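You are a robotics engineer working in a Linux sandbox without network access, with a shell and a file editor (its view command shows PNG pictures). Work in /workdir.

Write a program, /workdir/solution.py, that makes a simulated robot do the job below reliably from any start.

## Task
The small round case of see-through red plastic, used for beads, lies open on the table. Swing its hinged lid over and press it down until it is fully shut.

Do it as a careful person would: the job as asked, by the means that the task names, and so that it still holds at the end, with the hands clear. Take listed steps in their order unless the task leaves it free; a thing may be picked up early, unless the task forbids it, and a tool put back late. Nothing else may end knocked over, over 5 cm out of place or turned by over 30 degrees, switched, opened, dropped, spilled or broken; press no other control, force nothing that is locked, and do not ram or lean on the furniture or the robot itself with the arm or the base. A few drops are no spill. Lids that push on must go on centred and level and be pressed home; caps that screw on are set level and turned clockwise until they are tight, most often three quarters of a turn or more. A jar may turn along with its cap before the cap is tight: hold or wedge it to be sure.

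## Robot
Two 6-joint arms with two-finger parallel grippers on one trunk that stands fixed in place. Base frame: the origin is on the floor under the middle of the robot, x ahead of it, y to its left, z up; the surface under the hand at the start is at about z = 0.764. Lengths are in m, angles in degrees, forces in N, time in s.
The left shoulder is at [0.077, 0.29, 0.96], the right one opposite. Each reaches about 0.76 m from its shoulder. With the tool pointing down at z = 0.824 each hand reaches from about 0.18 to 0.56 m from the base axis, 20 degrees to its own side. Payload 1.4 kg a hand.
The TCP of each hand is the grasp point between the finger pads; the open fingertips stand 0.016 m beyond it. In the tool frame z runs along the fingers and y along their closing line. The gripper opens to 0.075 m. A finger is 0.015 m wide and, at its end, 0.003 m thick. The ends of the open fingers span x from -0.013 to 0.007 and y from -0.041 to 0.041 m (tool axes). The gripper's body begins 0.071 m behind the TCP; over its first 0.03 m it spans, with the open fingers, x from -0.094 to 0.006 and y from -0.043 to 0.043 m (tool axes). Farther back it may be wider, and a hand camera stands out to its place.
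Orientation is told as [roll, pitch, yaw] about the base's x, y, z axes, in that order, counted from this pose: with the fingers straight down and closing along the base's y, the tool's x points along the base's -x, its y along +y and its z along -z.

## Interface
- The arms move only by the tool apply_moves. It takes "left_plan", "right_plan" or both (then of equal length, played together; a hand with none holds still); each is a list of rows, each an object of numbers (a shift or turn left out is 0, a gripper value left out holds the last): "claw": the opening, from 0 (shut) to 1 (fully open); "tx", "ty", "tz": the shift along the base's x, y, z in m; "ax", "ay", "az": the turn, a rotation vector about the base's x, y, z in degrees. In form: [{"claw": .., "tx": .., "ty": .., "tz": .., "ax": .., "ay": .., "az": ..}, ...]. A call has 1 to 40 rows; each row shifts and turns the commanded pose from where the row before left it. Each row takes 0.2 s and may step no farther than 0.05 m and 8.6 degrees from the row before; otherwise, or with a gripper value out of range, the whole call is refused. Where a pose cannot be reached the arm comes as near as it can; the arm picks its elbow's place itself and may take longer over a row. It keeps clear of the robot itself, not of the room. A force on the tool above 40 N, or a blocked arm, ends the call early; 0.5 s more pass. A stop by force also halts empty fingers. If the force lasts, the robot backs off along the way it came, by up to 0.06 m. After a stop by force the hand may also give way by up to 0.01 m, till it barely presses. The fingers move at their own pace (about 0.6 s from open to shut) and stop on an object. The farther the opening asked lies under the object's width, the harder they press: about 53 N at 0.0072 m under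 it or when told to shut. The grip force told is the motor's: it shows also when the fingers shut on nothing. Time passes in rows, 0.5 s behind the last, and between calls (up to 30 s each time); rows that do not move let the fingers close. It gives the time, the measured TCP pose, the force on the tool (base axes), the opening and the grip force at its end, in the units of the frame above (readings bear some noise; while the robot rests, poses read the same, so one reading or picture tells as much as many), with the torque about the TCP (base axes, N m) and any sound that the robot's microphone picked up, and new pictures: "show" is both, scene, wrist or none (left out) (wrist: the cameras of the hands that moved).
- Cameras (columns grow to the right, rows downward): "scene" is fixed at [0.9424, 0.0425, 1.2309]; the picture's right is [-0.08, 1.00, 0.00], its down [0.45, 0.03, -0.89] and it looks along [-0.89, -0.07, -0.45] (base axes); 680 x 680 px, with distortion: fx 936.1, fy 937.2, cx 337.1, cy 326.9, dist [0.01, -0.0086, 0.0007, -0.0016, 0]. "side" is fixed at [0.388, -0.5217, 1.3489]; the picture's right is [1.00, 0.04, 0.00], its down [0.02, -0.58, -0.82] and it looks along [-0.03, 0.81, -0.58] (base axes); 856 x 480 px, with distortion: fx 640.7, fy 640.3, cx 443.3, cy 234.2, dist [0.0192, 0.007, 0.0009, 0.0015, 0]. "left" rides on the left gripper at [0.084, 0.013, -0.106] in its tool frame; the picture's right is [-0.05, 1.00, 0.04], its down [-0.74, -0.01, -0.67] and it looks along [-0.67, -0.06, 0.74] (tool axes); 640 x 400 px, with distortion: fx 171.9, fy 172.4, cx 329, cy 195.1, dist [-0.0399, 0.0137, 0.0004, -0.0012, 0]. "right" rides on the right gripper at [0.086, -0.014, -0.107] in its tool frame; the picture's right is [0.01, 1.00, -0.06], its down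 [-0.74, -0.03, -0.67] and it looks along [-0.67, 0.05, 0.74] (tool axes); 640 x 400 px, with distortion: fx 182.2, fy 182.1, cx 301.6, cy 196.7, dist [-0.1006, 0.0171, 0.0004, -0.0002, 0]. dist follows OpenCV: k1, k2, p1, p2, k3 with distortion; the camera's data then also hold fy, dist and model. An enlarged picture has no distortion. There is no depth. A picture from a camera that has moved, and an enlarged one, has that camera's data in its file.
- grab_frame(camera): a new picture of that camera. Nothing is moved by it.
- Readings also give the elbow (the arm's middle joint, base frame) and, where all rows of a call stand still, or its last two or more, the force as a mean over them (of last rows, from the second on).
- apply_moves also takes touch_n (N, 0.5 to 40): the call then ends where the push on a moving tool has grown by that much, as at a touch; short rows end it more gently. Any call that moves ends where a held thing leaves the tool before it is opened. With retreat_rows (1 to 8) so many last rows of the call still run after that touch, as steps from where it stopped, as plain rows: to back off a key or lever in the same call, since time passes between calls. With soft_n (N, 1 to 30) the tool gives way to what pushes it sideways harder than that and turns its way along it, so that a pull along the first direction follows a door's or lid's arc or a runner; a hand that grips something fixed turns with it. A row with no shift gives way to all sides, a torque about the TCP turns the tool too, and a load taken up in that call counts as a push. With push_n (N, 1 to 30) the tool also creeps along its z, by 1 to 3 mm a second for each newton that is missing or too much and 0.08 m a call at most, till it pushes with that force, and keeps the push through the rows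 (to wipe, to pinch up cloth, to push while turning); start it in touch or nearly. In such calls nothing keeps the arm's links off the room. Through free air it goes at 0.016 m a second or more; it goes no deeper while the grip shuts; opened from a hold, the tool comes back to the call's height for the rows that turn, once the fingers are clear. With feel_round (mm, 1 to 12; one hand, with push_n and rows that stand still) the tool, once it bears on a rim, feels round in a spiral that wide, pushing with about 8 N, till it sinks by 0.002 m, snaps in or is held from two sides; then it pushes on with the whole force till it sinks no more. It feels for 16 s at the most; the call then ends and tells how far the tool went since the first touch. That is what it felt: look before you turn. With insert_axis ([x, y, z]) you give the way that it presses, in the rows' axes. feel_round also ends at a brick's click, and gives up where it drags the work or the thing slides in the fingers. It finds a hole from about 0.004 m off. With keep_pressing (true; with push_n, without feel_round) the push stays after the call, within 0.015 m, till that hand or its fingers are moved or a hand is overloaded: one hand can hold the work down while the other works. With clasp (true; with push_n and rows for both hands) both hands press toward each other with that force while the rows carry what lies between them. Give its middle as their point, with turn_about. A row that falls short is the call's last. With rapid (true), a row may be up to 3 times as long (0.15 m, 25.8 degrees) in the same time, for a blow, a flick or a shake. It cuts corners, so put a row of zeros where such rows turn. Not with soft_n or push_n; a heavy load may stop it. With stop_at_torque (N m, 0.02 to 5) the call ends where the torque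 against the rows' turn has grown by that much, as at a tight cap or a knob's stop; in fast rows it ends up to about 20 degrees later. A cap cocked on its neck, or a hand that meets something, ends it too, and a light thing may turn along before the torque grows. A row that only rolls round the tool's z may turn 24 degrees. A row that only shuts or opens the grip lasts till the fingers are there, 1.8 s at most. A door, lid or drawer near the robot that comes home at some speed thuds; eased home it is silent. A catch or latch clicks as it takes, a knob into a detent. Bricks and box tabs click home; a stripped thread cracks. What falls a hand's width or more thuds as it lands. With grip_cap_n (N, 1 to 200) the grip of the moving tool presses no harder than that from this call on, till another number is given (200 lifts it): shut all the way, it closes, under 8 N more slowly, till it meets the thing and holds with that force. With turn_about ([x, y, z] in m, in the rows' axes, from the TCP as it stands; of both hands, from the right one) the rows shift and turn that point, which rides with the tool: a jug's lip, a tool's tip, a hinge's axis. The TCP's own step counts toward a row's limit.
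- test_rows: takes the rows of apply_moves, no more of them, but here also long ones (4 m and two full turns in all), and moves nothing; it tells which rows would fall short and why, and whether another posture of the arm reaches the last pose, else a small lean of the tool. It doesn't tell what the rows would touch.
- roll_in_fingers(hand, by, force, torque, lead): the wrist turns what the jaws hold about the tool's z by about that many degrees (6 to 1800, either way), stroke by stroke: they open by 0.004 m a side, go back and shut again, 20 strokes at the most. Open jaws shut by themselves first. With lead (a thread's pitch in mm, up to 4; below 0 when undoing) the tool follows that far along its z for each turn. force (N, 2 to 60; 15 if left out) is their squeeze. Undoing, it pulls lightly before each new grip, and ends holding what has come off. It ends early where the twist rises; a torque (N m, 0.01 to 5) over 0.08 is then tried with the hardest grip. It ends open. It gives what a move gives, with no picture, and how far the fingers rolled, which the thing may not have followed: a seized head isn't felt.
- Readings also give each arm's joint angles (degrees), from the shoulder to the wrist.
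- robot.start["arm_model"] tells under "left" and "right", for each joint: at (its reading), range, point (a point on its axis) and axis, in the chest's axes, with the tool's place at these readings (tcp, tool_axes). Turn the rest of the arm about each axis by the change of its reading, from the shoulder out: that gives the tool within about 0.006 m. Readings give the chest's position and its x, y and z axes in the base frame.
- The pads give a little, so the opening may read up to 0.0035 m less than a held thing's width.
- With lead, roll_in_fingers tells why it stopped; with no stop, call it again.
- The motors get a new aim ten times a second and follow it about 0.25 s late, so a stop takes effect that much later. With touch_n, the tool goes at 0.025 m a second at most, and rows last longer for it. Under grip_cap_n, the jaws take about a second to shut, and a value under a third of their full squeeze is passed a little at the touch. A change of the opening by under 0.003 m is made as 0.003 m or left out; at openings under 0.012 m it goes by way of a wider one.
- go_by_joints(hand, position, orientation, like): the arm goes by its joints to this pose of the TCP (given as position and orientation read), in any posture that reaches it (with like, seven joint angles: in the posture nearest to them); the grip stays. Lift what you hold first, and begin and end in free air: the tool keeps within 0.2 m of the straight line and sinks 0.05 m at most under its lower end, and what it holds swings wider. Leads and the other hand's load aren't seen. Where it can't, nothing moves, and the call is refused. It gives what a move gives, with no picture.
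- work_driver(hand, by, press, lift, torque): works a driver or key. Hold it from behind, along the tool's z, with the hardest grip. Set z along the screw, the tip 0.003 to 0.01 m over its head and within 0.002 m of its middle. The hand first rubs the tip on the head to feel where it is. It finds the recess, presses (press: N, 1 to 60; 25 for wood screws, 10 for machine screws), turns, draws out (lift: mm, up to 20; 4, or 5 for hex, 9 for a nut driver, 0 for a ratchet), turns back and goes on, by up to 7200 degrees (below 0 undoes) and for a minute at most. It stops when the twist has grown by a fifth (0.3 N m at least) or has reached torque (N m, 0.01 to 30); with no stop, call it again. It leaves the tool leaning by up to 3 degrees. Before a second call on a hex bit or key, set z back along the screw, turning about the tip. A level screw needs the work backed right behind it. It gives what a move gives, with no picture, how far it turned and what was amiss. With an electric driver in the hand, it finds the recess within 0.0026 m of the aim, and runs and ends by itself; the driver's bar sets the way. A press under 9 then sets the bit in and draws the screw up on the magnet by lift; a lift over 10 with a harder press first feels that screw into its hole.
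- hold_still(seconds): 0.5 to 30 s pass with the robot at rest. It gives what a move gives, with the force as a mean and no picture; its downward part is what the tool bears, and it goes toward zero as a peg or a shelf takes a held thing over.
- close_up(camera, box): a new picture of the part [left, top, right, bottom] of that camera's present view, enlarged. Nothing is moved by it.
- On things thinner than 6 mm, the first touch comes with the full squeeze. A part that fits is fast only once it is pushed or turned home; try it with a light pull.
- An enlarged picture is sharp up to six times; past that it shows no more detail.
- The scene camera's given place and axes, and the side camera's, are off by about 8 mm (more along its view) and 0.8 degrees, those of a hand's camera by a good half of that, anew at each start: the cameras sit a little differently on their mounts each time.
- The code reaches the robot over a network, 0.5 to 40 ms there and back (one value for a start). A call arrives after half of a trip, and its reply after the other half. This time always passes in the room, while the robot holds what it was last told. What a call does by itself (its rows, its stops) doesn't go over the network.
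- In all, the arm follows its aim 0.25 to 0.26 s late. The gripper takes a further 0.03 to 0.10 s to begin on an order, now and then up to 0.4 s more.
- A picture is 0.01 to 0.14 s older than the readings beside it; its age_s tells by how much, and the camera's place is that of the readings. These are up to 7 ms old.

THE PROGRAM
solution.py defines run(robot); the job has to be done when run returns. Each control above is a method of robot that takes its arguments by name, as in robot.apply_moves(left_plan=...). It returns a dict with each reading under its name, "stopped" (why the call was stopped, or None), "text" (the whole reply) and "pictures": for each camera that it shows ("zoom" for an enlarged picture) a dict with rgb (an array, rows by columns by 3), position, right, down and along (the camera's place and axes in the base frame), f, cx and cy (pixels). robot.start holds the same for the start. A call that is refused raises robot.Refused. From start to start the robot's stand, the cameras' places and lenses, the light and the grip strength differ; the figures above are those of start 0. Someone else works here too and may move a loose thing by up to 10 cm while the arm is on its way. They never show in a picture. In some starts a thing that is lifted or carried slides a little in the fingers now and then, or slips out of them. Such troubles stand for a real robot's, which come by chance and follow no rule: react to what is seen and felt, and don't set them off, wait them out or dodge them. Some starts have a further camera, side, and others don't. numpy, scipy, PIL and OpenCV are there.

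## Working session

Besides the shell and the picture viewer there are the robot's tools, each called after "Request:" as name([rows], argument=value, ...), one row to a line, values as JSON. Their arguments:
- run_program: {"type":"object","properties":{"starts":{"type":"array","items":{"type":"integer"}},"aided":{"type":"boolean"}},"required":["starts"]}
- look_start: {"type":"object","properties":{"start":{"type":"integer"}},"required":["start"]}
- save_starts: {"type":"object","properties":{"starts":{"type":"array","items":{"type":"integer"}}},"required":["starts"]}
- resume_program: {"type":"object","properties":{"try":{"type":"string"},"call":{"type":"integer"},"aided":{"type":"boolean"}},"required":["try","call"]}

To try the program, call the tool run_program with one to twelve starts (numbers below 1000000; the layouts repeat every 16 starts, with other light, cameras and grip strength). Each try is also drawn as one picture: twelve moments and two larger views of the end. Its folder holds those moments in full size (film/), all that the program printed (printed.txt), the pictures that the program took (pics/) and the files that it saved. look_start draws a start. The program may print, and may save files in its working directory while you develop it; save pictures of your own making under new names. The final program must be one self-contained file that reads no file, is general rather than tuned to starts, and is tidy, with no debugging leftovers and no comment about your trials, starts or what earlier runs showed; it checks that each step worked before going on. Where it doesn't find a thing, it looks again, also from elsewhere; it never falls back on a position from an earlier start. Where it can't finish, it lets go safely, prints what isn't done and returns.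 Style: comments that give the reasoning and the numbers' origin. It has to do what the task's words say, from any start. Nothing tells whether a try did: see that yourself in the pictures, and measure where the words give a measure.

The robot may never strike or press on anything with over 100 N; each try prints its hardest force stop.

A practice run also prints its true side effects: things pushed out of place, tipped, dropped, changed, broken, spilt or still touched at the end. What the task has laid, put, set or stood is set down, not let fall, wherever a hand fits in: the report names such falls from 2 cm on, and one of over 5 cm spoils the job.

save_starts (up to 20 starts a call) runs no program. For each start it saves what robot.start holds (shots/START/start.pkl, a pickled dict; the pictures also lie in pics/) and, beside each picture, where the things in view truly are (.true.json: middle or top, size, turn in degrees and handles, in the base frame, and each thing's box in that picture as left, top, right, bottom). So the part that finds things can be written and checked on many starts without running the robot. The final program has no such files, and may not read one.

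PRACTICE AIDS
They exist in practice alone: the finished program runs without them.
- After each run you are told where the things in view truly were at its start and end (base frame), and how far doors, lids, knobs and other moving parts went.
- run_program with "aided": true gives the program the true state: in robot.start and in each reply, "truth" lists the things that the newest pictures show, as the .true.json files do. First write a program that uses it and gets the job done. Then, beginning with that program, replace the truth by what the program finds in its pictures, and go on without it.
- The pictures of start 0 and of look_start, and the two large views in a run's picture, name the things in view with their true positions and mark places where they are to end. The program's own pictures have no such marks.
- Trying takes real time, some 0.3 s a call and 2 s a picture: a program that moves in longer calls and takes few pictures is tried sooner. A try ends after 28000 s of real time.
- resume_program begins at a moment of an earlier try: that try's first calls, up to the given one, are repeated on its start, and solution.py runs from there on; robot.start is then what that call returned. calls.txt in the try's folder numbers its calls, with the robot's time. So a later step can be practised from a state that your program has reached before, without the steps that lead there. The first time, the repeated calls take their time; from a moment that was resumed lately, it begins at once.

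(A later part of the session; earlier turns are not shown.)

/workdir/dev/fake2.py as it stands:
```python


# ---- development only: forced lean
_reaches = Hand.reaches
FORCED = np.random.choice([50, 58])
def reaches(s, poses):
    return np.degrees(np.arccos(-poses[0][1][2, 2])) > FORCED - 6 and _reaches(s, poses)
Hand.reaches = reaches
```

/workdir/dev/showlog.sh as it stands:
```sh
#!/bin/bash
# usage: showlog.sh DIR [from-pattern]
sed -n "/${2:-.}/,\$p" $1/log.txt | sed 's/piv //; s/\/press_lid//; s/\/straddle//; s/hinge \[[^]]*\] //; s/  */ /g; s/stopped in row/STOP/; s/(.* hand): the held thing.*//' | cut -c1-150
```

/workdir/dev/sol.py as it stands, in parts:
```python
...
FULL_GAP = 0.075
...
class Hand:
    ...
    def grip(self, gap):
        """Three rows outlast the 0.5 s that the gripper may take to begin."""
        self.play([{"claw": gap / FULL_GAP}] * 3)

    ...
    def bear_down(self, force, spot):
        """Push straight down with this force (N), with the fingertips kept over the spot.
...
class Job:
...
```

Request:
run_program(starts=[17,34,37,12,49,50], aided=true)

```text
start 17: the program ran to its end; ended at 47 s after 31 calls; force stops 0; side effects: none; picture: runs/016_start17/film.png
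truly, at the start (base frame, m): bead case lid middle [0.541, 0.012, 0.864], turned to 130.0 degrees (shut 0.0, open 130.0); round bead case middle [0.541, 0.01, 0.793], turned -89.0 degrees; wooden bead middle [0.541, -0.006, 0.765], turned -79.0 degrees; white paper sheet middle [0.653, 0.172, 0.754], its own corners [[0.506, 0.27, 0.754], [0.521, 0.055, 0.754], [0.8, 0.074, 0.754], [0.784, 0.29, 0.754]], 100% lying open; teaspoon middle [0.64, 0.032, 0.761], turned 3.0 degrees; sponge middle [0.585, 0.346, 0.77]; white paper strip middle [0.568, -0.364, 0.754], its own corners [[0.512, -0.224, 0.754], [0.498, -0.499, 0.754], [0.623, -0.505, 0.754], [0.637, -0.23, 0.754]], 100% lying open
truly, at the end (base frame, m): bead case lid middle [0.537, -0.013, 0.813], turned to -0.0 degrees (shut 0.0, open 130.0); round bead case middle [0.539, 0.012, 0.793], turned -94.0 degrees; wooden bead middle [0.539, -0.004, 0.764], turned -92.0 degrees; teaspoon middle [0.64, 0.032, 0.761], turned 3.0 degrees; white paper sheet middle [0.653, 0.172, 0.754], its own corners [[0.506, 0.27, 0.754], [0.521, 0.055, 0.754], [0.8, 0.074, 0.754], [0.784, 0.29, 0.754]], 100% lying open; sponge middle [0.585, 0.346, 0.77]; gem bowl middle [0.748, -0.083, 0.793], turned -110.0 degrees; white paper strip middle [0.568, -0.364, 0.754], its own corners [[0.512, -0.224, 0.754], [0.498, -0.499, 0.754], [0.623, -0.505, 0.754], [0.637, -0.23, 0.754]], 100% lying open
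truly, parts that move: bead case lid turns from 0 (shut) to 130 (open) degrees: 130 at the start, -0 to 130 on the way, -0 at the end
The catch clicked.
Done: the lid is shut (seen at -0.3 degrees).

start 34: the program ran to its end; ended at 45 s after 31 calls; force stops 0; side effects: none; picture: runs/016_start34/film.png
truly, at the start (base frame, m): bead case lid middle [0.542, -0.078, 0.863], turned to 121.1 degrees (shut 0.0, open 130.0); round bead case middle [0.543, -0.075, 0.792], turned -96.0 degrees; sponge middle [0.561, 0.259, 0.769]; white paper strip middle [0.523, -0.45, 0.753], its own corners [[0.486, -0.303, 0.753], [0.438, -0.574, 0.753], [0.561, -0.596, 0.753], [0.609, -0.325, 0.753]], 100% lying open; white paper sheet middle [0.674, 0.072, 0.753], its own corners [[0.54, 0.188, 0.753], [0.529, -0.028, 0.753], [0.807, -0.043, 0.753], [0.819, 0.173, 0.753]], 100% lying open; teaspoon middle [0.644, -0.065, 0.76], turned -4.0 degrees
truly, at the end (base frame, m): bead case lid middle [0.54, -0.101, 0.812], turned to -0.0 degrees (shut 0.0, open 130.0); round bead case middle [0.542, -0.076, 0.792], turned -94.0 degrees; teaspoon middle [0.644, -0.065, 0.76], turned -4.0 degrees; gem bowl middle [0.744, -0.16, 0.792], turned -101.0 degrees; sponge middle [0.561, 0.259, 0.769]; white paper sheet middle [0.674, 0.072, 0.753], its own corners [[0.54, 0.188, 0.753], [0.529, -0.028, 0.753], [0.807, -0.043, 0.753], [0.819, 0.173, 0.753]], 100% lying open; white paper strip middle [0.523, -0.45, 0.753], its own corners [[0.486, -0.303, 0.753], [0.438, -0.574, 0.753], [0.561, -0.596, 0.753], [0.609, -0.325, 0.753]], 100% lying open; plywood gift tag middle [0.598, 0.408, 0.755], turned -50.0 degrees
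truly, parts that move: bead case lid turns from 0 (shut) to 130 (open) degrees: 121.1 at the start, -0 to 121.1 on the way, -0 at the end
The catch clicked.
Done: the lid is shut (seen at -0.3 degrees).

start 37: the program ran to its end; ended at 44 s after 31 calls; force stops 0; side effects: none; picture: runs/016_start37/film.png
truly, at the start (base frame, m): bead case lid middle [0.517, -0.011, 0.863], turned to 125.0 degrees (shut 0.0, open 130.0); round bead case middle [0.517, -0.01, 0.792], turned -90.0 degrees; white paper strip middle [0.538, -0.385, 0.753], its own corners [[0.485, -0.243, 0.753], [0.466, -0.518, 0.753], [0.591, -0.526, 0.753], [0.609, -0.252, 0.753]], 100% lying open; white paper sheet middle [0.631, 0.15, 0.753], its own corners [[0.486, 0.251, 0.753], [0.498, 0.035, 0.753], [0.777, 0.05, 0.753], [0.765, 0.266, 0.753]], 100% lying open
truly, at the end (base frame, m): bead case lid middle [0.517, -0.035, 0.812], turned to -0.0 degrees (shut 0.0, open 130.0); round bead case middle [0.517, -0.01, 0.792], turned -89.0 degrees; teaspoon middle [0.622, -0.01, 0.76], turned -8.0 degrees; gem bowl middle [0.718, -0.121, 0.793], turned -36.0 degrees; white paper sheet middle [0.631, 0.15, 0.753], its own corners [[0.486, 0.251, 0.753], [0.498, 0.035, 0.753], [0.777, 0.05, 0.753], [0.765, 0.266, 0.753]], 100% lying open; white paper strip middle [0.538, -0.385, 0.753], its own corners [[0.485, -0.243, 0.753], [0.466, -0.518, 0.753], [0.591, -0.526, 0.753], [0.609, -0.252, 0.753]], 100% lying open; sponge middle [0.615, 0.323, 0.77]; plywood gift tag middle [0.582, 0.45, 0.755], turned -95.0 degrees
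truly, parts that move: bead case lid turns from 0 (shut) to 130 (open) degrees: 125 at the start, -0 to 125 on the way, -0 at the end
The catch clicked.
Done: the lid is shut (seen at -0.1 degrees).

start 12: the program ran to its end; ended at 46 s after 31 calls; force stops 0; side effects: none; picture: runs/016_start12/film.png
truly, at the start (base frame, m): bead case lid middle [0.455, -0.046, 0.866], turned to 125.0 degrees (shut 0.0, open 130.0); round bead case middle [0.456, -0.044, 0.795], turned -96.0 degrees; wooden bead middle [0.454, -0.06, 0.767], turned -86.0 degrees; wooden bead middle [0.458, -0.028, 0.766], turned -87.0 degrees; wooden bead middle [0.454, -0.044, 0.766], turned -86.0 degrees; teaspoon middle [0.557, -0.035, 0.763], turned -4.0 degrees; white paper sheet middle [0.587, 0.103, 0.756], its own corners [[0.453, 0.218, 0.756], [0.442, 0.002, 0.756], [0.72, -0.012, 0.756], [0.732, 0.203, 0.756]], 100% lying open; white paper strip middle [0.437, -0.419, 0.756], its own corners [[0.399, -0.273, 0.756], [0.351, -0.544, 0.756], [0.474, -0.566, 0.758], [0.522, -0.295, 0.756]], 100% lying open; gem bowl middle [0.654, -0.134, 0.795], turned -65.0 degrees; sponge middle [0.548, 0.341, 0.772]
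truly, at the end (base frame, m): bead case lid middle [0.456, -0.068, 0.815], turned to -0.0 degrees (shut 0.0, open 130.0); round bead case middle [0.458, -0.043, 0.795], turned -95.0 degrees; wooden bead middle [0.458, -0.059, 0.767], turned -113.0 degrees; wooden bead middle [0.459, -0.043, 0.766], turned -103.0 degrees; wooden bead middle [0.46, -0.028, 0.766], turned -113.0 degrees; teaspoon middle [0.557, -0.035, 0.763], turned -4.0 degrees; gem bowl middle [0.654, -0.134, 0.795], turned -65.0 degrees; sponge middle [0.548, 0.341, 0.772]; plywood gift tag middle [0.491, 0.435, 0.757], turned -93.0 degrees; white paper sheet middle [0.587, 0.103, 0.756], its own corners [[0.453, 0.218, 0.756], [0.442, 0.002, 0.756], [0.72, -0.012, 0.756], [0.732, 0.203, 0.756]], 100% lying open; white paper strip middle [0.437, -0.419, 0.756], its own corners [[0.399, -0.273, 0.756], [0.351, -0.544, 0.756], [0.474, -0.566, 0.758], [0.522, -0.295, 0.756]], 100% lying open; plywood gift tag middle [0.623, 0.429, 0.757], turned -68.0 degrees; ink pad lid middle [0.524, 0.577, 0.773], turned to -0.0 degrees (shut 0.0, open 180.0); LED tea light middle [0.761, -0.189, 0.773], turned -97.0 degrees; paint dish middle [0.771, -0.041, 0.769], turned -149.0 degrees
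truly, parts that move: bead case lid turns from 0 (shut) to 130 (open) degrees: 125 at the start, -0 to 125 on the way, -0 at the end; ink pad lid turns from 0 (shut) to 180 (open) degrees: -0 at the start, -0 to -0 on the way, -0 at the end
The catch clicked.
Done: the lid is shut (seen at -0.5 degrees).

start 49: the program ran to its end; ended at 44 s after 31 calls; force stops 0; side effects: none; picture: runs/016_start49/film.png
truly, at the start (base frame, m): bead case lid middle [0.541, 0.012, 0.864], turned to 130.0 degrees (shut 0.0, open 130.0); round bead case middle [0.541, 0.01, 0.793], turned -89.0 degrees; sponge middle [0.584, 0.346, 0.77]; white paper strip middle [0.568, -0.364, 0.754], its own corners [[0.512, -0.224, 0.754], [0.498, -0.498, 0.754], [0.623, -0.505, 0.754], [0.637, -0.23, 0.754]], 100% lying open; white paper sheet middle [0.653, 0.172, 0.754], its own corners [[0.506, 0.27, 0.754], [0.521, 0.055, 0.754], [0.799, 0.075, 0.754], [0.784, 0.29, 0.754]], 100% lying open; teaspoon middle [0.64, 0.032, 0.761], turned 3.0 degrees
truly, at the end (base frame, m): bead case lid middle [0.539, -0.013, 0.813], turned to -0.0 degrees (shut 0.0, open 130.0); round bead case middle [0.539, 0.012, 0.793], turned -92.0 degrees; teaspoon middle [0.64, 0.032, 0.761], turned 3.0 degrees; white paper sheet middle [0.653, 0.172, 0.754], its own corners [[0.506, 0.27, 0.754], [0.521, 0.055, 0.754], [0.799, 0.075, 0.754], [0.784, 0.29, 0.754]], 100% lying open; sponge middle [0.584, 0.346, 0.77]; gem bowl middle [0.748, -0.083, 0.793], turned -110.0 degrees; white paper strip middle [0.568, -0.364, 0.754], its own corners [[0.512, -0.224, 0.754], [0.498, -0.498, 0.754], [0.623, -0.505, 0.754], [0.637, -0.23, 0.754]], 100% lying open
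truly, parts that move: bead case lid turns from 0 (shut) to 130 (open) degrees: 130 at the start, -0 to 130 on the way, -0 at the end
The catch clicked.
Done: the lid is shut (seen at -0.2 degrees).

start 50: the program ran to its end; ended at 45 s after 31 calls; force stops 0; side effects: none; picture: runs/016_start50/film.png
truly, at the start (base frame, m): bead case lid middle [0.542, -0.078, 0.863], turned to 121.1 degrees (shut 0.0, open 130.0); round bead case middle [0.543, -0.075, 0.792], turned -96.0 degrees; sponge middle [0.561, 0.259, 0.769]; white paper sheet middle [0.674, 0.072, 0.753], its own corners [[0.54, 0.188, 0.753], [0.529, -0.028, 0.753], [0.807, -0.043, 0.753], [0.819, 0.173, 0.753]], 100% lying open; teaspoon middle [0.644, -0.065, 0.76], turned -4.0 degrees
truly, at the end (base frame, m): bead case lid middle [0.54, -0.101, 0.812], turned to -0.0 degrees (shut 0.0, open 130.0); round bead case middle [0.542, -0.076, 0.792], turned -94.0 degrees; teaspoon middle [0.644, -0.065, 0.76], turned -4.0 degrees; gem bowl middle [0.744, -0.16, 0.792], turned -101.0 degrees; sponge middle [0.561, 0.259, 0.769]; white paper sheet middle [0.674, 0.072, 0.753], its own corners [[0.54, 0.188, 0.753], [0.529, -0.028, 0.753], [0.807, -0.043, 0.753], [0.819, 0.173, 0.753]], 100% lying open; white paper strip middle [0.523, -0.45, 0.753], its own corners [[0.486, -0.303, 0.753], [0.438, -0.574, 0.753], [0.561, -0.596, 0.753], [0.609, -0.325, 0.753]], 100% lying open; plywood gift tag middle [0.598, 0.408, 0.755], turned -50.0 degrees
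truly, parts that move: bead case lid turns from 0 (shut) to 130 (open) degrees: 121.1 at the start, -0 to 121.1 on the way, -0 at the end
The catch clicked.
Done: the lid is shut (seen at -0.3 degrees).
```

```bash
cd /workdir && for d in runs/016*; do echo == $d; grep -E 'look' $d/log.txt | sed 's/piv.*//; s/  */ /g; s/\[ /[/g; s/look //; s/lean //; s/hinge //; s/ang //' | cut -c1-170; done; python dev/stats.py 016 | sed 's/  */ /g; s/lids.*seat/seat/'
```

```text
== runs/016_start12
 0.89 50 [472.4 -50.1 837.4] [-1.1 3.5 -5.9 124.8] tips [-154.8 -0. 112.3] lag [-0.1 0.4 2.8]
 0.78 50 [471.1 -49.5 833.5] [-1.8 5.6 -9.8 123.3] tips [-60.4 -10. 64. ] lag [0.2 1.2 6.1]
 0.94 50 [464.4 -50.2 833.3] [-0.4 2.1 -6.3 58. ] tips [-95.8 8.7 82. ] lag [0.7 0.8 1.8]
 0.84 50 [462.4 -48.4 829.7] [-0.2 2.7 -6.2 26. ] tips [2.2 -0.4 3.3] lag [1.3 2.7 5.6]
 0.89 50 [462.2 -47.4 829.8] [0.3 3.1 -5.7 4.6] tips [2.1 -0.8 -14.9] lag [3.1 2.8 7.8]
 0.88 50 [463.3 -47.3 830.9] [0.7 2.2 -4.7 -0.5] tips [0.2 -3.2 1.3] lag [-1.5 -3.3 -9. ]
== runs/016_start17
 0.92 50 [546.2 2.2 848.2] [-3.3 0.6 2.6 129.6] tips [-156.1 19.7 96.3] lag [0.5 0.4 -2.3]
 0.89 50 [543.3 3.1 844.4] [-2.9 -0.7 2.9 130.2] tips [-52.8 -5. 59.4] lag [-3.7 2.2 1.6]
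 0.93 50 [541.2 0. 845.7] [-2.7 -0.9 2.4 65.3] tips [-100.9 2.6 73. ] lag [-0. 0.6 -5.7]
 0.95 50 [540.9 0.6 843.7] [-1.9 -1.2 3.2 23.2] tips [1.7 -1.1 1.5] lag [0.7 -2.9 8.1]
 0.93 50 [539.8 -1.3 843. ] [-2.2 -1. 0.9 5.4] tips [1.4 -0.2 -14.7] lag [1.1 -4.9 9.7]
 0.94 50 [538.7 0.1 844.9] [-1.3 -1.1 -1.6 -0.3] tips [-3.9 1.3 -5.6] lag [-2.4 2.3 -10.4]
== runs/016_start34
 0.95 50 [552.6 -74.4 831.7] [-2.2 2.1 -4.6 121.3] tips [-148.5 2.1 119.7] lag [0.6 0.4 4.5]
 0.9 50 [550.3 -77.1 829.5] [-2.3 2.3 -5.7 120.6] tips [-32.9 -5.9 57.4] lag [-4. -1.3 1.1]
 0.94 50 [549.2 -75.3 830.6] [-2. 2. -4.9 52. ] tips [-69.7 1.9 75.8] lag [1.2 2.5 -3.1]
 0.86 50 [547.7 -78.4 829.3] [-1.4 2. -4.8 19.8] tips [2. 3.7 1.2] lag [1.6 1.1 8. ]
 0.89 50 [546.8 -78.2 829.2] [-1.1 1.6 -4.5 4.6] tips [3.4 1.4 -13.2] lag [4.3 2.4 11.7]
 0.92 50 [546.8 -79.1 830.8] [-0.9 1.6 -2.4 -0.3] tips [-3.5 -2.2 -2.9] lag [-3.5 -3.3 -11.3]
== runs/016_start37
 0.92 50 [519.7 3.8 849.7] [0.6 -2. 0.8 125.2] tips [-146.7 -8.6 100.7] lag [0.1 -0.3 3.6]
 0.96 42 [518.8 2.1 844.8] [-0.7 -3. 0.4 124.7] tips [-22.5 -6.8 60.4] lag [-2.6 -1.9 1.4]
 0.97 42 [517.1 2.9 846.6] [0.7 -3.1 0.8 60.4] tips [-68.1 2.6 74. ] lag [2.2 2.9 -4.1]
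 0.92 42 [516.9 2.2 845. ] [0.3 -2.8 0.5 20.5] tips [0.4 2.6 1.6] lag [0.6 2.5 8.8]
 0.94 42 [516.2 2.8 845.2] [-0.4 -3.3 0.9 4.4] tips [1.4 -1.8 -16.1] lag [1.4 1.4 9.9]
 0.93 42 [516.6 2.4 845.7] [0.3 -3.3 1.6 -0.1] tips [-3.8 -3.5 -2.5] lag [-2.2 -3.5 -10.7]
== runs/016_start49
 0.91 50 [543.5 1.9 845.5] [-3.8 -0.7 2.4 130.1] tips [-118.3 10.8 103.7] lag [-0.6 0.3 2.3]
 0.88 50 [542.2 2.9 843.3] [-3.5 -1.6 2.5 129.8] tips [-12.1 -5.8 57.2] lag [-3.1 1.7 1. ]
 0.91 50 [542.9 2.5 845.1] [-3.2 -1.4 2.6 59.2] tips [-52.3 -0.5 73. ] lag [-0.3 -1. -5.3]
 0.88 50 [540.4 0.6 843.3] [-2.6 -1.5 3.3 24.3] tips [3.9 -0.1 1.3] lag [1.5 -2.7 7.8]
 0.82 50 [539.9 -0.8 843. ] [-3.8 -1. 0.5 5.8] tips [2.3 0.6 -14.1] lag [3.3 -3.4 10.5]
 0.95 50 [539.6 1.2 844.7] [-2.2 -1.6 0.7 -0.2] tips [-2.4 2.9 -2.6] lag [-2.2 3.5 -9.7]
== runs/016_start50
 0.92 50 [552.4 -76.8 832.5] [-2.6 1.5 -5.2 121.5] tips [-160.6 -5.6 118.2] lag [0.4 0.3 3.8]
 0.87 50 [550.9 -77.3 829.9] [-2.9 2. -6.7 120.1] tips [-33.2 -8.4 57.6] lag [-3.7 -1.4 1. ]
 0.95 50 [548.7 -77.5 831.4] [-1.9 1.2 -5.4 42.2] tips [-77.8 4.2 74.4] lag [2.6 1.8 -4. ]
 0.85 50 [547.8 -78.5 829.6] [-1.8 1.4 -5.4 25.2] tips [0.9 2.3 2.7] lag [1. 2.5 9.3]
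 0.95 50 [547.5 -78.4 829.7] [-1.5 1.6 -5. 4.5] tips [1.6 0.3 -15.4] lag [2.2 2.7 10.9]
 0.9 50 [546.4 -78.7 830.9] [-1.3 1.2 -3. -0.3] tips [-3.5 -1.7 -1.4] lag [-3.6 -2. -10.7]
start12 r 50 share 0.78 shift [1.4] 6.7 seat [ 2.1 -0.8 -14.9] h 1.3 ['0.069 14.4*'] tilt 0 dyaw 1.0 
start17 l 50 share 0.89 shift [3.] 3.7 seat [ 1.4 -0.2 -14.7] h -5.6 ['0.0723 34.5'] tilt 0 dyaw -5.0 
start34 r 50 share 0.86 shift [3.5] 3.4 seat [ 3.4 1.4 -13.2] h -2.9 ['0.0698 12.4*'] tilt 1 dyaw 2.0 
start37 r 42 share 0.92 shift [1.9] 1.9 seat [ 1.4 -1.8 -16.1] h -2.5 ['0.0699 12.1*'] tilt 0 dyaw 1.0 
start49 l 50 share 0.82 shift [1.6] 3.1 seat [ 2.3 0.6 -14.1] h -2.6 ['0.0702 20.6*'] tilt 0 dyaw -3.0 
start50 r 50 share 0.85 shift [1.6] 2.2 seat [ 1.6 0.3 -15.4] h -1.4 ['0.0689 6.8*'] tilt 0 dyaw 2.0 
```

```bash
cd /workdir && sed -i 's/^FORCED = .*/FORCED = 60/' dev/fake2.py && cat dev/sol.py dev/trace.py dev/fake2.py > solution.py; ls runs | grep 009; for d in runs/009*; do echo $d; grep -c . $d/log.txt; cat $d/printed.txt | tail -3; done
```

```text
009_start17
009_start18
009_start25
009_start26
009_start28
runs/009_start17
134
The catch clicked.
Done: the lid is shut (seen at -0.1 degrees).
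runs/009_start18
135
The catch clicked.
Done: the lid is shut (seen at 0.5 degrees).
runs/009_start25
110
Setback: neither hand reaches the case
Setback: neither hand reaches the case
Not done: the lid of the bead case was not seen to be shut.
runs/009_start26
128
The catch clicked.
Done: the lid is shut (seen at -0.1 degrees).
runs/009_start28
101
Setback: neither hand reaches the case
Setback: neither hand reaches the case
Not done: the lid of the bead case was not seen to be shut.
```

Request:
run_program(starts=[17,65,66], aided=true)

```text
start 17: the program ran to its end; ended at 49 s after 31 calls; force stops 0; side effects: none; picture: runs/017_start17/film.png
truly, at the start (base frame, m): bead case lid middle [0.541, 0.012, 0.864], turned to 130.0 degrees (shut 0.0, open 130.0); round bead case middle [0.541, 0.01, 0.793], turned -89.0 degrees; wooden bead middle [0.541, -0.006, 0.765], turned -79.0 degrees; white paper sheet middle [0.653, 0.172, 0.754], its own corners [[0.506, 0.27, 0.754], [0.521, 0.055, 0.754], [0.8, 0.074, 0.754], [0.784, 0.29, 0.754]], 100% lying open; teaspoon middle [0.64, 0.032, 0.761], turned 3.0 degrees; sponge middle [0.585, 0.346, 0.77]; white paper strip middle [0.568, -0.364, 0.754], its own corners [[0.512, -0.224, 0.754], [0.498, -0.499, 0.754], [0.623, -0.505, 0.754], [0.637, -0.23, 0.754]], 100% lying open
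truly, at the end (base frame, m): bead case lid middle [0.539, -0.013, 0.813], turned to -0.0 degrees (shut 0.0, open 130.0); round bead case middle [0.54, 0.012, 0.793], turned -92.0 degrees; wooden bead middle [0.54, -0.004, 0.765], turned -86.0 degrees; teaspoon middle [0.64, 0.032, 0.761], turned 3.0 degrees; white paper sheet middle [0.653, 0.172, 0.754], its own corners [[0.506, 0.27, 0.754], [0.521, 0.055, 0.754], [0.8, 0.074, 0.754], [0.784, 0.29, 0.754]], 100% lying open; sponge middle [0.585, 0.346, 0.77]; gem bowl middle [0.748, -0.083, 0.793], turned -110.0 degrees; white paper strip middle [0.568, -0.364, 0.754], its own corners [[0.512, -0.224, 0.754], [0.498, -0.499, 0.754], [0.623, -0.505, 0.754], [0.637, -0.23, 0.754]], 100% lying open
truly, parts that move: bead case lid turns from 0 (shut) to 130 (open) degrees: 130 at the start, -0 to 130 on the way, -0 at the end
The catch clicked.
Done: the lid is shut (seen at -0.2 degrees).

start 65: the program ran to its end; ended at 44 s after 31 calls; force stops 0; side effects: none; picture: runs/017_start65/film.png
truly, at the start (base frame, m): bead case lid middle [0.541, 0.012, 0.864], turned to 130.0 degrees (shut 0.0, open 130.0); round bead case middle [0.541, 0.01, 0.793], turned -89.0 degrees; white paper sheet middle [0.653, 0.172, 0.754], its own corners [[0.506, 0.27, 0.754], [0.521, 0.055, 0.754], [0.799, 0.075, 0.754], [0.784, 0.29, 0.754]], 100% lying open; sponge middle [0.584, 0.346, 0.77]; white paper strip middle [0.568, -0.364, 0.754], its own corners [[0.512, -0.224, 0.754], [0.498, -0.498, 0.754], [0.623, -0.505, 0.754], [0.637, -0.23, 0.754]], 100% lying open; teaspoon middle [0.64, 0.032, 0.761], turned 3.0 degrees
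truly, at the end (base frame, m): bead case lid middle [0.539, -0.013, 0.813], turned to -0.0 degrees (shut 0.0, open 130.0); round bead case middle [0.54, 0.012, 0.793], turned -92.0 degrees; teaspoon middle [0.64, 0.032, 0.761], turned 3.0 degrees; white paper sheet middle [0.653, 0.172, 0.754], its own corners [[0.506, 0.27, 0.754], [0.521, 0.055, 0.754], [0.799, 0.075, 0.754], [0.784, 0.29, 0.754]], 100% lying open; sponge middle [0.584, 0.346, 0.77]; gem bowl middle [0.748, -0.083, 0.793], turned -110.0 degrees; white paper strip middle [0.568, -0.364, 0.754], its own corners [[0.512, -0.224, 0.754], [0.498, -0.498, 0.754], [0.623, -0.505, 0.754], [0.637, -0.23, 0.754]], 100% lying open
truly, parts that move: bead case lid turns from 0 (shut) to 130 (open) degrees: 130 at the start, -0 to 130 on the way, -0 at the end
The catch clicked.
Done: the lid is shut (seen at -0.0 degrees).

start 66: the program ran to its end; ended at 44 s after 31 calls; force stops 0; side effects: none; picture: runs/017_start66/film.png
truly, at the start (base frame, m): bead case lid middle [0.542, -0.078, 0.863], turned to 121.1 degrees (shut 0.0, open 130.0); round bead case middle [0.543, -0.075, 0.792], turned -96.0 degrees; white paper strip middle [0.523, -0.45, 0.753], its own corners [[0.486, -0.303, 0.753], [0.438, -0.574, 0.753], [0.561, -0.596, 0.753], [0.609, -0.325, 0.753]], 100% lying open; sponge middle [0.561, 0.259, 0.769]
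truly, at the end (base frame, m): bead case lid middle [0.54, -0.1, 0.812], turned to -0.0 degrees (shut 0.0, open 130.0); round bead case middle [0.543, -0.075, 0.792], turned -95.0 degrees; teaspoon middle [0.644, -0.065, 0.76], turned -4.0 degrees; gem bowl middle [0.744, -0.16, 0.792], turned -101.0 degrees; white paper sheet middle [0.674, 0.072, 0.753], its own corners [[0.54, 0.188, 0.753], [0.529, -0.028, 0.753], [0.807, -0.043, 0.753], [0.819, 0.173, 0.753]], 100% lying open; sponge middle [0.561, 0.259, 0.769]; white paper strip middle [0.523, -0.45, 0.753], its own corners [[0.486, -0.303, 0.753], [0.438, -0.574, 0.753], [0.561, -0.596, 0.753], [0.609, -0.325, 0.753]], 100% lying open; plywood gift tag middle [0.598, 0.408, 0.755], turned -50.0 degrees
truly, parts that move: bead case lid turns from 0 (shut) to 130 (open) degrees: 121.1 at the start, -0 to 121.1 on the way, -0 at the end
The catch clicked.
Done: the lid is shut (seen at 0.2 degrees).
```

```bash
cd /workdir && for d in runs/017*; do echo == $d; grep -E 'look' $d/log.txt | sed 's/piv.*//; s/  */ /g; s/\[ /[/g; s/look //; s/lean //; s/hinge //; s/ang //' | cut -c1-170; done; python dev/stats.py 017 | sed 's/  */ /g; s/lids.*seat/seat/'
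```

```text
== runs/017_start17
 0.91 58 [544.4 2.2 849.6] [-3.2 0.8 2.7 130.4] tips [-154.2 20.1 96.3] lag [0.6 0.6 -1.1]
 0.92 58 [542.1 4.4 846.1] [-3.4 -0.3 2.9 129.9] tips [-81.6 -10.3 64.4] lag [-0.6 -1.7 6.9]
 0.93 58 [539.3 1.4 846.7] [-3. -0.8 3.1 66.6] tips [-101. 4.7 74.7] lag [-0.8 1.5 -4.7]
 0.92 58 [539.2 1.6 844.7] [-2.8 -1.7 1. 23.9] tips [1.5 -0.3 2.3] lag [-0.7 -1.4 7.6]
 0.93 58 [538.6 1.1 844.1] [-2.2 -0.5 3.6 4.6] tips [1.1 -0. -15. ] lag [-0.2 -1.9 9. ]
 0.99 58 [537.7 1. 846.1] [-1.8 -2. 1.5 -0.2] tips [-5. 5.2 -3.7] lag [-4.4 5.2 -10.2]
== runs/017_start65
 0.94 58 [542.2 2.7 844.9] [-2.9 -0.5 2.4 130. ] tips [-81.3 27.8 106.1] lag [0.7 0.5 4.2]
 0.97 58 [540.9 2.9 843.8] [-2.8 -0.8 2.7 130.4] tips [-1.8 -6.1 62.1] lag [-3. 0.5 7. ]
 0.93 58 [541.6 3.9 845.7] [-2.8 -0.8 2.8 53.9] tips [-32.4 -2.5 72.4] lag [-1.2 -1.7 -5.7]
 0.93 58 [538.6 2.5 844.2] [-2.7 -1.8 1.3 23.8] tips [3.1 0.7 2.9] lag [0.9 -3. 8.7]
 0.97 58 [538.2 1.6 844.7] [-2.5 -0.9 3.4 4.5] tips [3.6 0.7 -14.1] lag [4. -3.1 12.1]
 0.99 58 [537.6 1.8 846. ] [-1.9 -1.4 0.4 -0. ] tips [-0.3 2.2 -3.9] lag [-2.3 2.6 -10.7]
== runs/017_start66
 0.92 58 [553.8 -76.4 830.8] [-2.9 2.3 -5.1 121.4] tips [-102.9 -1.3 117.2] lag [-1.5 -1.3 1.1]
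 0.91 58 [550.5 -77.9 828.4] [-2.9 2.1 -5.7 121.6] tips [0.8 -7.8 59.3] lag [-2.7 -2.8 2.8]
 0.93 58 [549.8 -77.2 830.3] [-2.1 1.8 -5. 29.8] tips [-50.1 -2.6 72.9] lag [0.1 -2.8 -5.2]
 0.96 58 [549.4 -78.2 828.6] [-2.1 2.6 -5.2 26.4] tips [1.9 1.7 3.1] lag [3.1 1.6 7.3]
 0.92 58 [547.4 -77.6 828.6] [-2.2 1.1 -7.9 5.2] tips [3.2 -0.1 -14.6] lag [4.3 1.7 9.7]
 0.96 58 [547.5 -78.7 830. ] [-2.4 0.9 -4.1 0.2] tips [-1.7 -1.4 -1.5] lag [-2.7 -2. -10. ]
start17 l 58 share 0.91 shift [3.2] 4.1 seat [ 1.1 -0. -15. ] h -3.7 ['0.0706 26.9'] tilt 0 dyaw -3.0 
start65 l 58 share 0.93 shift [1.3] 3.3 seat [ 3.6 0.7 -14.1] h -3.9 ['0.0709 27.7*'] tilt 1 dyaw -3.0 
start66 r 58 share 0.91 shift [3.6] 2.1 seat [ 3.2 -0.1 -14.6] h -1.5 ['0.07 18.0*'] tilt 1 dyaw 1.0 
```

```bash
cd /workdir && dev/showlog.sh runs/017_start17 bear_down;  dev/showlog.sh runs/016_start17 bear_down; cat > dev/fake3.py <<'E'


# ---- development only: wedge the case on purpose after the press
_press = Job.press_lid
def press_lid(s):
    _press(s)
    h = s.hand; spot = h.tips
    with contextlib.suppress(LostHold):
        h.grip(FULL_GAP)
        for load in (10, 14, 18, 6): h.bear_down(load, spot)
Job.press_lid = press_lid
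E
cat dev/sol.py dev/trace.py dev/fake3.py > solution.py
```

```text
bear_down l 33.8 [526.4 0.1 838.4] F [-0.9 0.9 1.2] gap 0.0732 0.2 lid 3.7 [0.54, 0.01, 0.832] yaw -89.0 tilt 0 
bear_down l 35.6 [526. 0. 836.2] F [ 0.5 -1.5 5.3] gap 0.0733 0.9 lid 3.3 [0.54, 0.01, 0.832] yaw -89.0 tilt 0 
bear_down l 38.2 [523.8 1.1 832.6] F [-0.9 -0.6 8.1] gap 0.0709 41.1 lid -0.0 [0.54, 0.011, 0.832] yaw -89.0 tilt 0 click 
grip l 39.9 [524. 1.1 833. ] F [-0.3 -0.7 9.9] gap 0.0706 26.9 lid -0.0 [0.54, 0.011, 0.832] yaw -89.0 tilt 0 
bear_down l 41.6 [525.7 1.7 835.1] F [-2.4 0.8 7.7] gap 0.0704 26.0 lid -0.0 [0.541, 0.011, 0.832] yaw -90.0 tilt 0 
release/let_go l 43.4 [527. 2.8 838. ] F [0.1 0.1 0.3] gap 0.075 0.1 lid -0.0 [0.541, 0.011, 0.832] yaw -90.0 tilt 0 
let_go l 45.1 [521.5 6.6 855. ] F [ 0.4 -0.2 -2.6] gap 0.075 0.0 lid -0.0 [0.54, 0.012, 0.832] yaw -92.0 tilt 0 
 look 0.99 lean 58 ang [-1.8 -2. 1.5 -0.2] tips [-5. 5.2 -3.7] lag [ -4.4 5.2 -10.2]
release/withdraw l 46.6 [519.8 7.4 852. ] F [ 2.9 -2.6 -0.2] gap 0.075 0.0 lid -0.0 [0.54, 0.012, 0.832] yaw -92.0 tilt 0 
withdraw l 49.4 [440.1 57.9 981.8] F [ 3.7 -2.5 0.3] gap 0.075 0.1 lid -0.0 [0.54, 0.012, 0.832] yaw -92.0 tilt 0 
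bear_down l 32.3 [529.6 -1.3 838.9] F [-2.9 2.9 1.7] gap 0.0732 0.6 lid 3.8 [0.54, 0.011, 0.832] yaw -90.0 tilt 0 
bear_down l 33.9 [529.1 -0.8 837. ] F [-3.3 2.1 4.1] gap 0.0732 1.5 lid 3.5 [0.54, 0.011, 0.832] yaw -90.0 tilt 0 
bear_down l 36.3 [526.8 -0.6 832.4] F [-0.4 -0.3 8.5] gap 0.0733 2.5 lid -0.0 [0.539, 0.011, 0.832] yaw -90.0 tilt 0 click 
grip l 37.6 [526.8 -0.5 832. ] F [-0.5 0.3 8.8] gap 0.0723 34.5 lid -0.0 [0.54, 0.011, 0.832] yaw -90.0 tilt 0 
bear_down l 39.4 [528.4 -0.5 833.9] F [-3.1 1.7 6.9] gap 0.0721 33.1 lid -0.0 [0.54, 0.011, 0.832] yaw -90.0 tilt 0 
release/let_go l 41.1 [531.8 -1.5 839.6] F [-0.1 0.1 0.2] gap 0.075 0.1 lid -0.0 [0.54, 0.01, 0.832] yaw -92.0 tilt 0 
let_go l 42.9 [526.2 1.6 853.6] F [-1.1 1.4 -2.5] gap 0.075 0.0 lid -0.0 [0.539, 0.012, 0.832] yaw -94.0 tilt 0 
 look 0.94 lean 50 ang [-1.3 -1.1 -1.6 -0.3] tips [-3.9 1.3 -5.6] lag [ -2.4 2.3 -10.4]
release/withdraw l 44.4 [525.9 1.1 853.6] F [ 0.5 -0.4 0.3] gap 0.075 0.0 lid -0.0 [0.539, 0.012, 0.832] yaw -94.0 tilt 0 
withdraw l 47.1 [446.3 51.6 980.9] F [ 6.2 -5.1 2.5] gap 0.075 0.1 lid -0.0 [0.539, 0.012, 0.832] yaw -94.0 tilt 0 
```

Request:
run_program(starts=[25,28], aided=true)

```text
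start 25: the program ran to its end; ended at 54 s after 41 calls; force stops 0; side effects: none; picture: runs/018_start25/film.png
truly, at the start (base frame, m): bead case lid middle [0.501, 0.043, 0.879], turned to 130.0 degrees (shut 0.0, open 130.0); round bead case middle [0.501, 0.042, 0.808], turned -90.0 degrees; white paper strip middle [0.52, -0.333, 0.769], its own corners [[0.468, -0.192, 0.769], [0.448, -0.466, 0.769], [0.573, -0.475, 0.769], [0.593, -0.201, 0.769]], 100% lying open; white paper sheet middle [0.617, 0.202, 0.769], its own corners [[0.472, 0.303, 0.769], [0.483, 0.087, 0.769], [0.762, 0.101, 0.769], [0.751, 0.316, 0.769]], 100% lying open; teaspoon middle [0.601, 0.062, 0.776], turned 2.0 degrees; sponge middle [0.563, 0.407, 0.785]
truly, at the end (base frame, m): bead case lid middle [0.5, 0.018, 0.828], turned to -0.0 degrees (shut 0.0, open 130.0); round bead case middle [0.501, 0.043, 0.808], turned -92.0 degrees; teaspoon middle [0.601, 0.062, 0.776], turned 2.0 degrees; white paper sheet middle [0.617, 0.202, 0.769], its own corners [[0.472, 0.303, 0.769], [0.483, 0.087, 0.769], [0.762, 0.101, 0.769], [0.751, 0.316, 0.769]], 100% lying open; white paper strip middle [0.52, -0.333, 0.769], its own corners [[0.468, -0.192, 0.769], [0.448, -0.466, 0.769], [0.573, -0.475, 0.769], [0.593, -0.201, 0.769]], 100% lying open; gem bowl middle [0.721, -0.009, 0.808], turned -90.0 degrees; sponge middle [0.563, 0.407, 0.785]; string art plaque middle [0.579, -0.589, 0.927], turned 173.0 degrees; paint brush middle [0.578, -0.502, 0.773], turned 6.0 degrees; paint dish middle [0.807, 0.1, 0.782], turned -57.0 degrees
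truly, parts that move: bead case lid turns from 0 (shut) to 130 (open) degrees: 130 at the start, -0 to 130 on the way, -0 at the end
The catch clicked.
Done: the lid is shut (seen at -0.3 degrees).

start 28: the program ran to its end; ended at 153 s after 112 calls; force stops 0; side effects: bead case tipped; bead case was pushed out of place; bead case was dropped, not set down; picture: runs/018_start28/film.png
truly, at the start (base frame, m): bead case lid middle [0.455, -0.046, 0.866], turned to 125.0 degrees (shut 0.0, open 130.0); round bead case middle [0.456, -0.044, 0.795], turned -96.0 degrees; white paper sheet middle [0.587, 0.103, 0.756], its own corners [[0.453, 0.218, 0.756], [0.442, 0.002, 0.756], [0.72, -0.012, 0.756], [0.732, 0.203, 0.756]], 100% lying open; teaspoon middle [0.557, -0.035, 0.763], turned -4.0 degrees; white paper strip middle [0.437, -0.419, 0.756], its own corners [[0.399, -0.273, 0.756], [0.351, -0.544, 0.756], [0.474, -0.566, 0.758], [0.522, -0.295, 0.756]], 100% lying open; sponge middle [0.548, 0.341, 0.772]; plywood gift tag middle [0.491, 0.435, 0.757], turned -93.0 degrees; gem bowl middle [0.654, -0.134, 0.795], turned -65.0 degrees
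truly, at the end (base frame, m): bead case lid middle [0.174, -0.357, 0.784], turned to 0.0 degrees (shut 0.0, open 130.0); round bead case middle [0.174, -0.387, 0.795], turned 89.0 degrees; white paper strip middle [0.437, -0.419, 0.756], its own corners [[0.399, -0.273, 0.756], [0.351, -0.544, 0.756], [0.474, -0.566, 0.758], [0.522, -0.295, 0.756]], 100% lying open; plywood gift tag middle [0.491, 0.435, 0.757], turned -93.0 degrees; sponge middle [0.548, 0.341, 0.772]; teaspoon middle [0.557, -0.035, 0.763], turned -4.0 degrees; white paper sheet middle [0.587, 0.103, 0.756], its own corners [[0.453, 0.218, 0.756], [0.442, 0.002, 0.756], [0.72, -0.012, 0.756], [0.732, 0.203, 0.756]], 100% lying open; gem bowl middle [0.654, -0.134, 0.795], turned -65.0 degrees; heart print vase middle [0.567, -0.498, 0.829], turned -53.0 degrees
truly, parts that move: bead case lid turns from 0 (shut) to 130 (open) degrees: 125 at the start, -0 to 125 on the way, 0 at the end; ink pad lid turns from 0 (shut) to 180 (open) degrees: -0 at the start, -0 to -0 on the way, -0 at the end
The catch clicked.
Setback: the case sticks between the open fingers
Setback: the case is no longer where it was seen
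Setback: no camera shows the case standing on the table
Setback: no camera shows the case standing on the table
Setback: no camera shows the case standing on the table
Setback: no camera shows the case standing on the table
Not done: the lid of the bead case was not seen to be shut.
```

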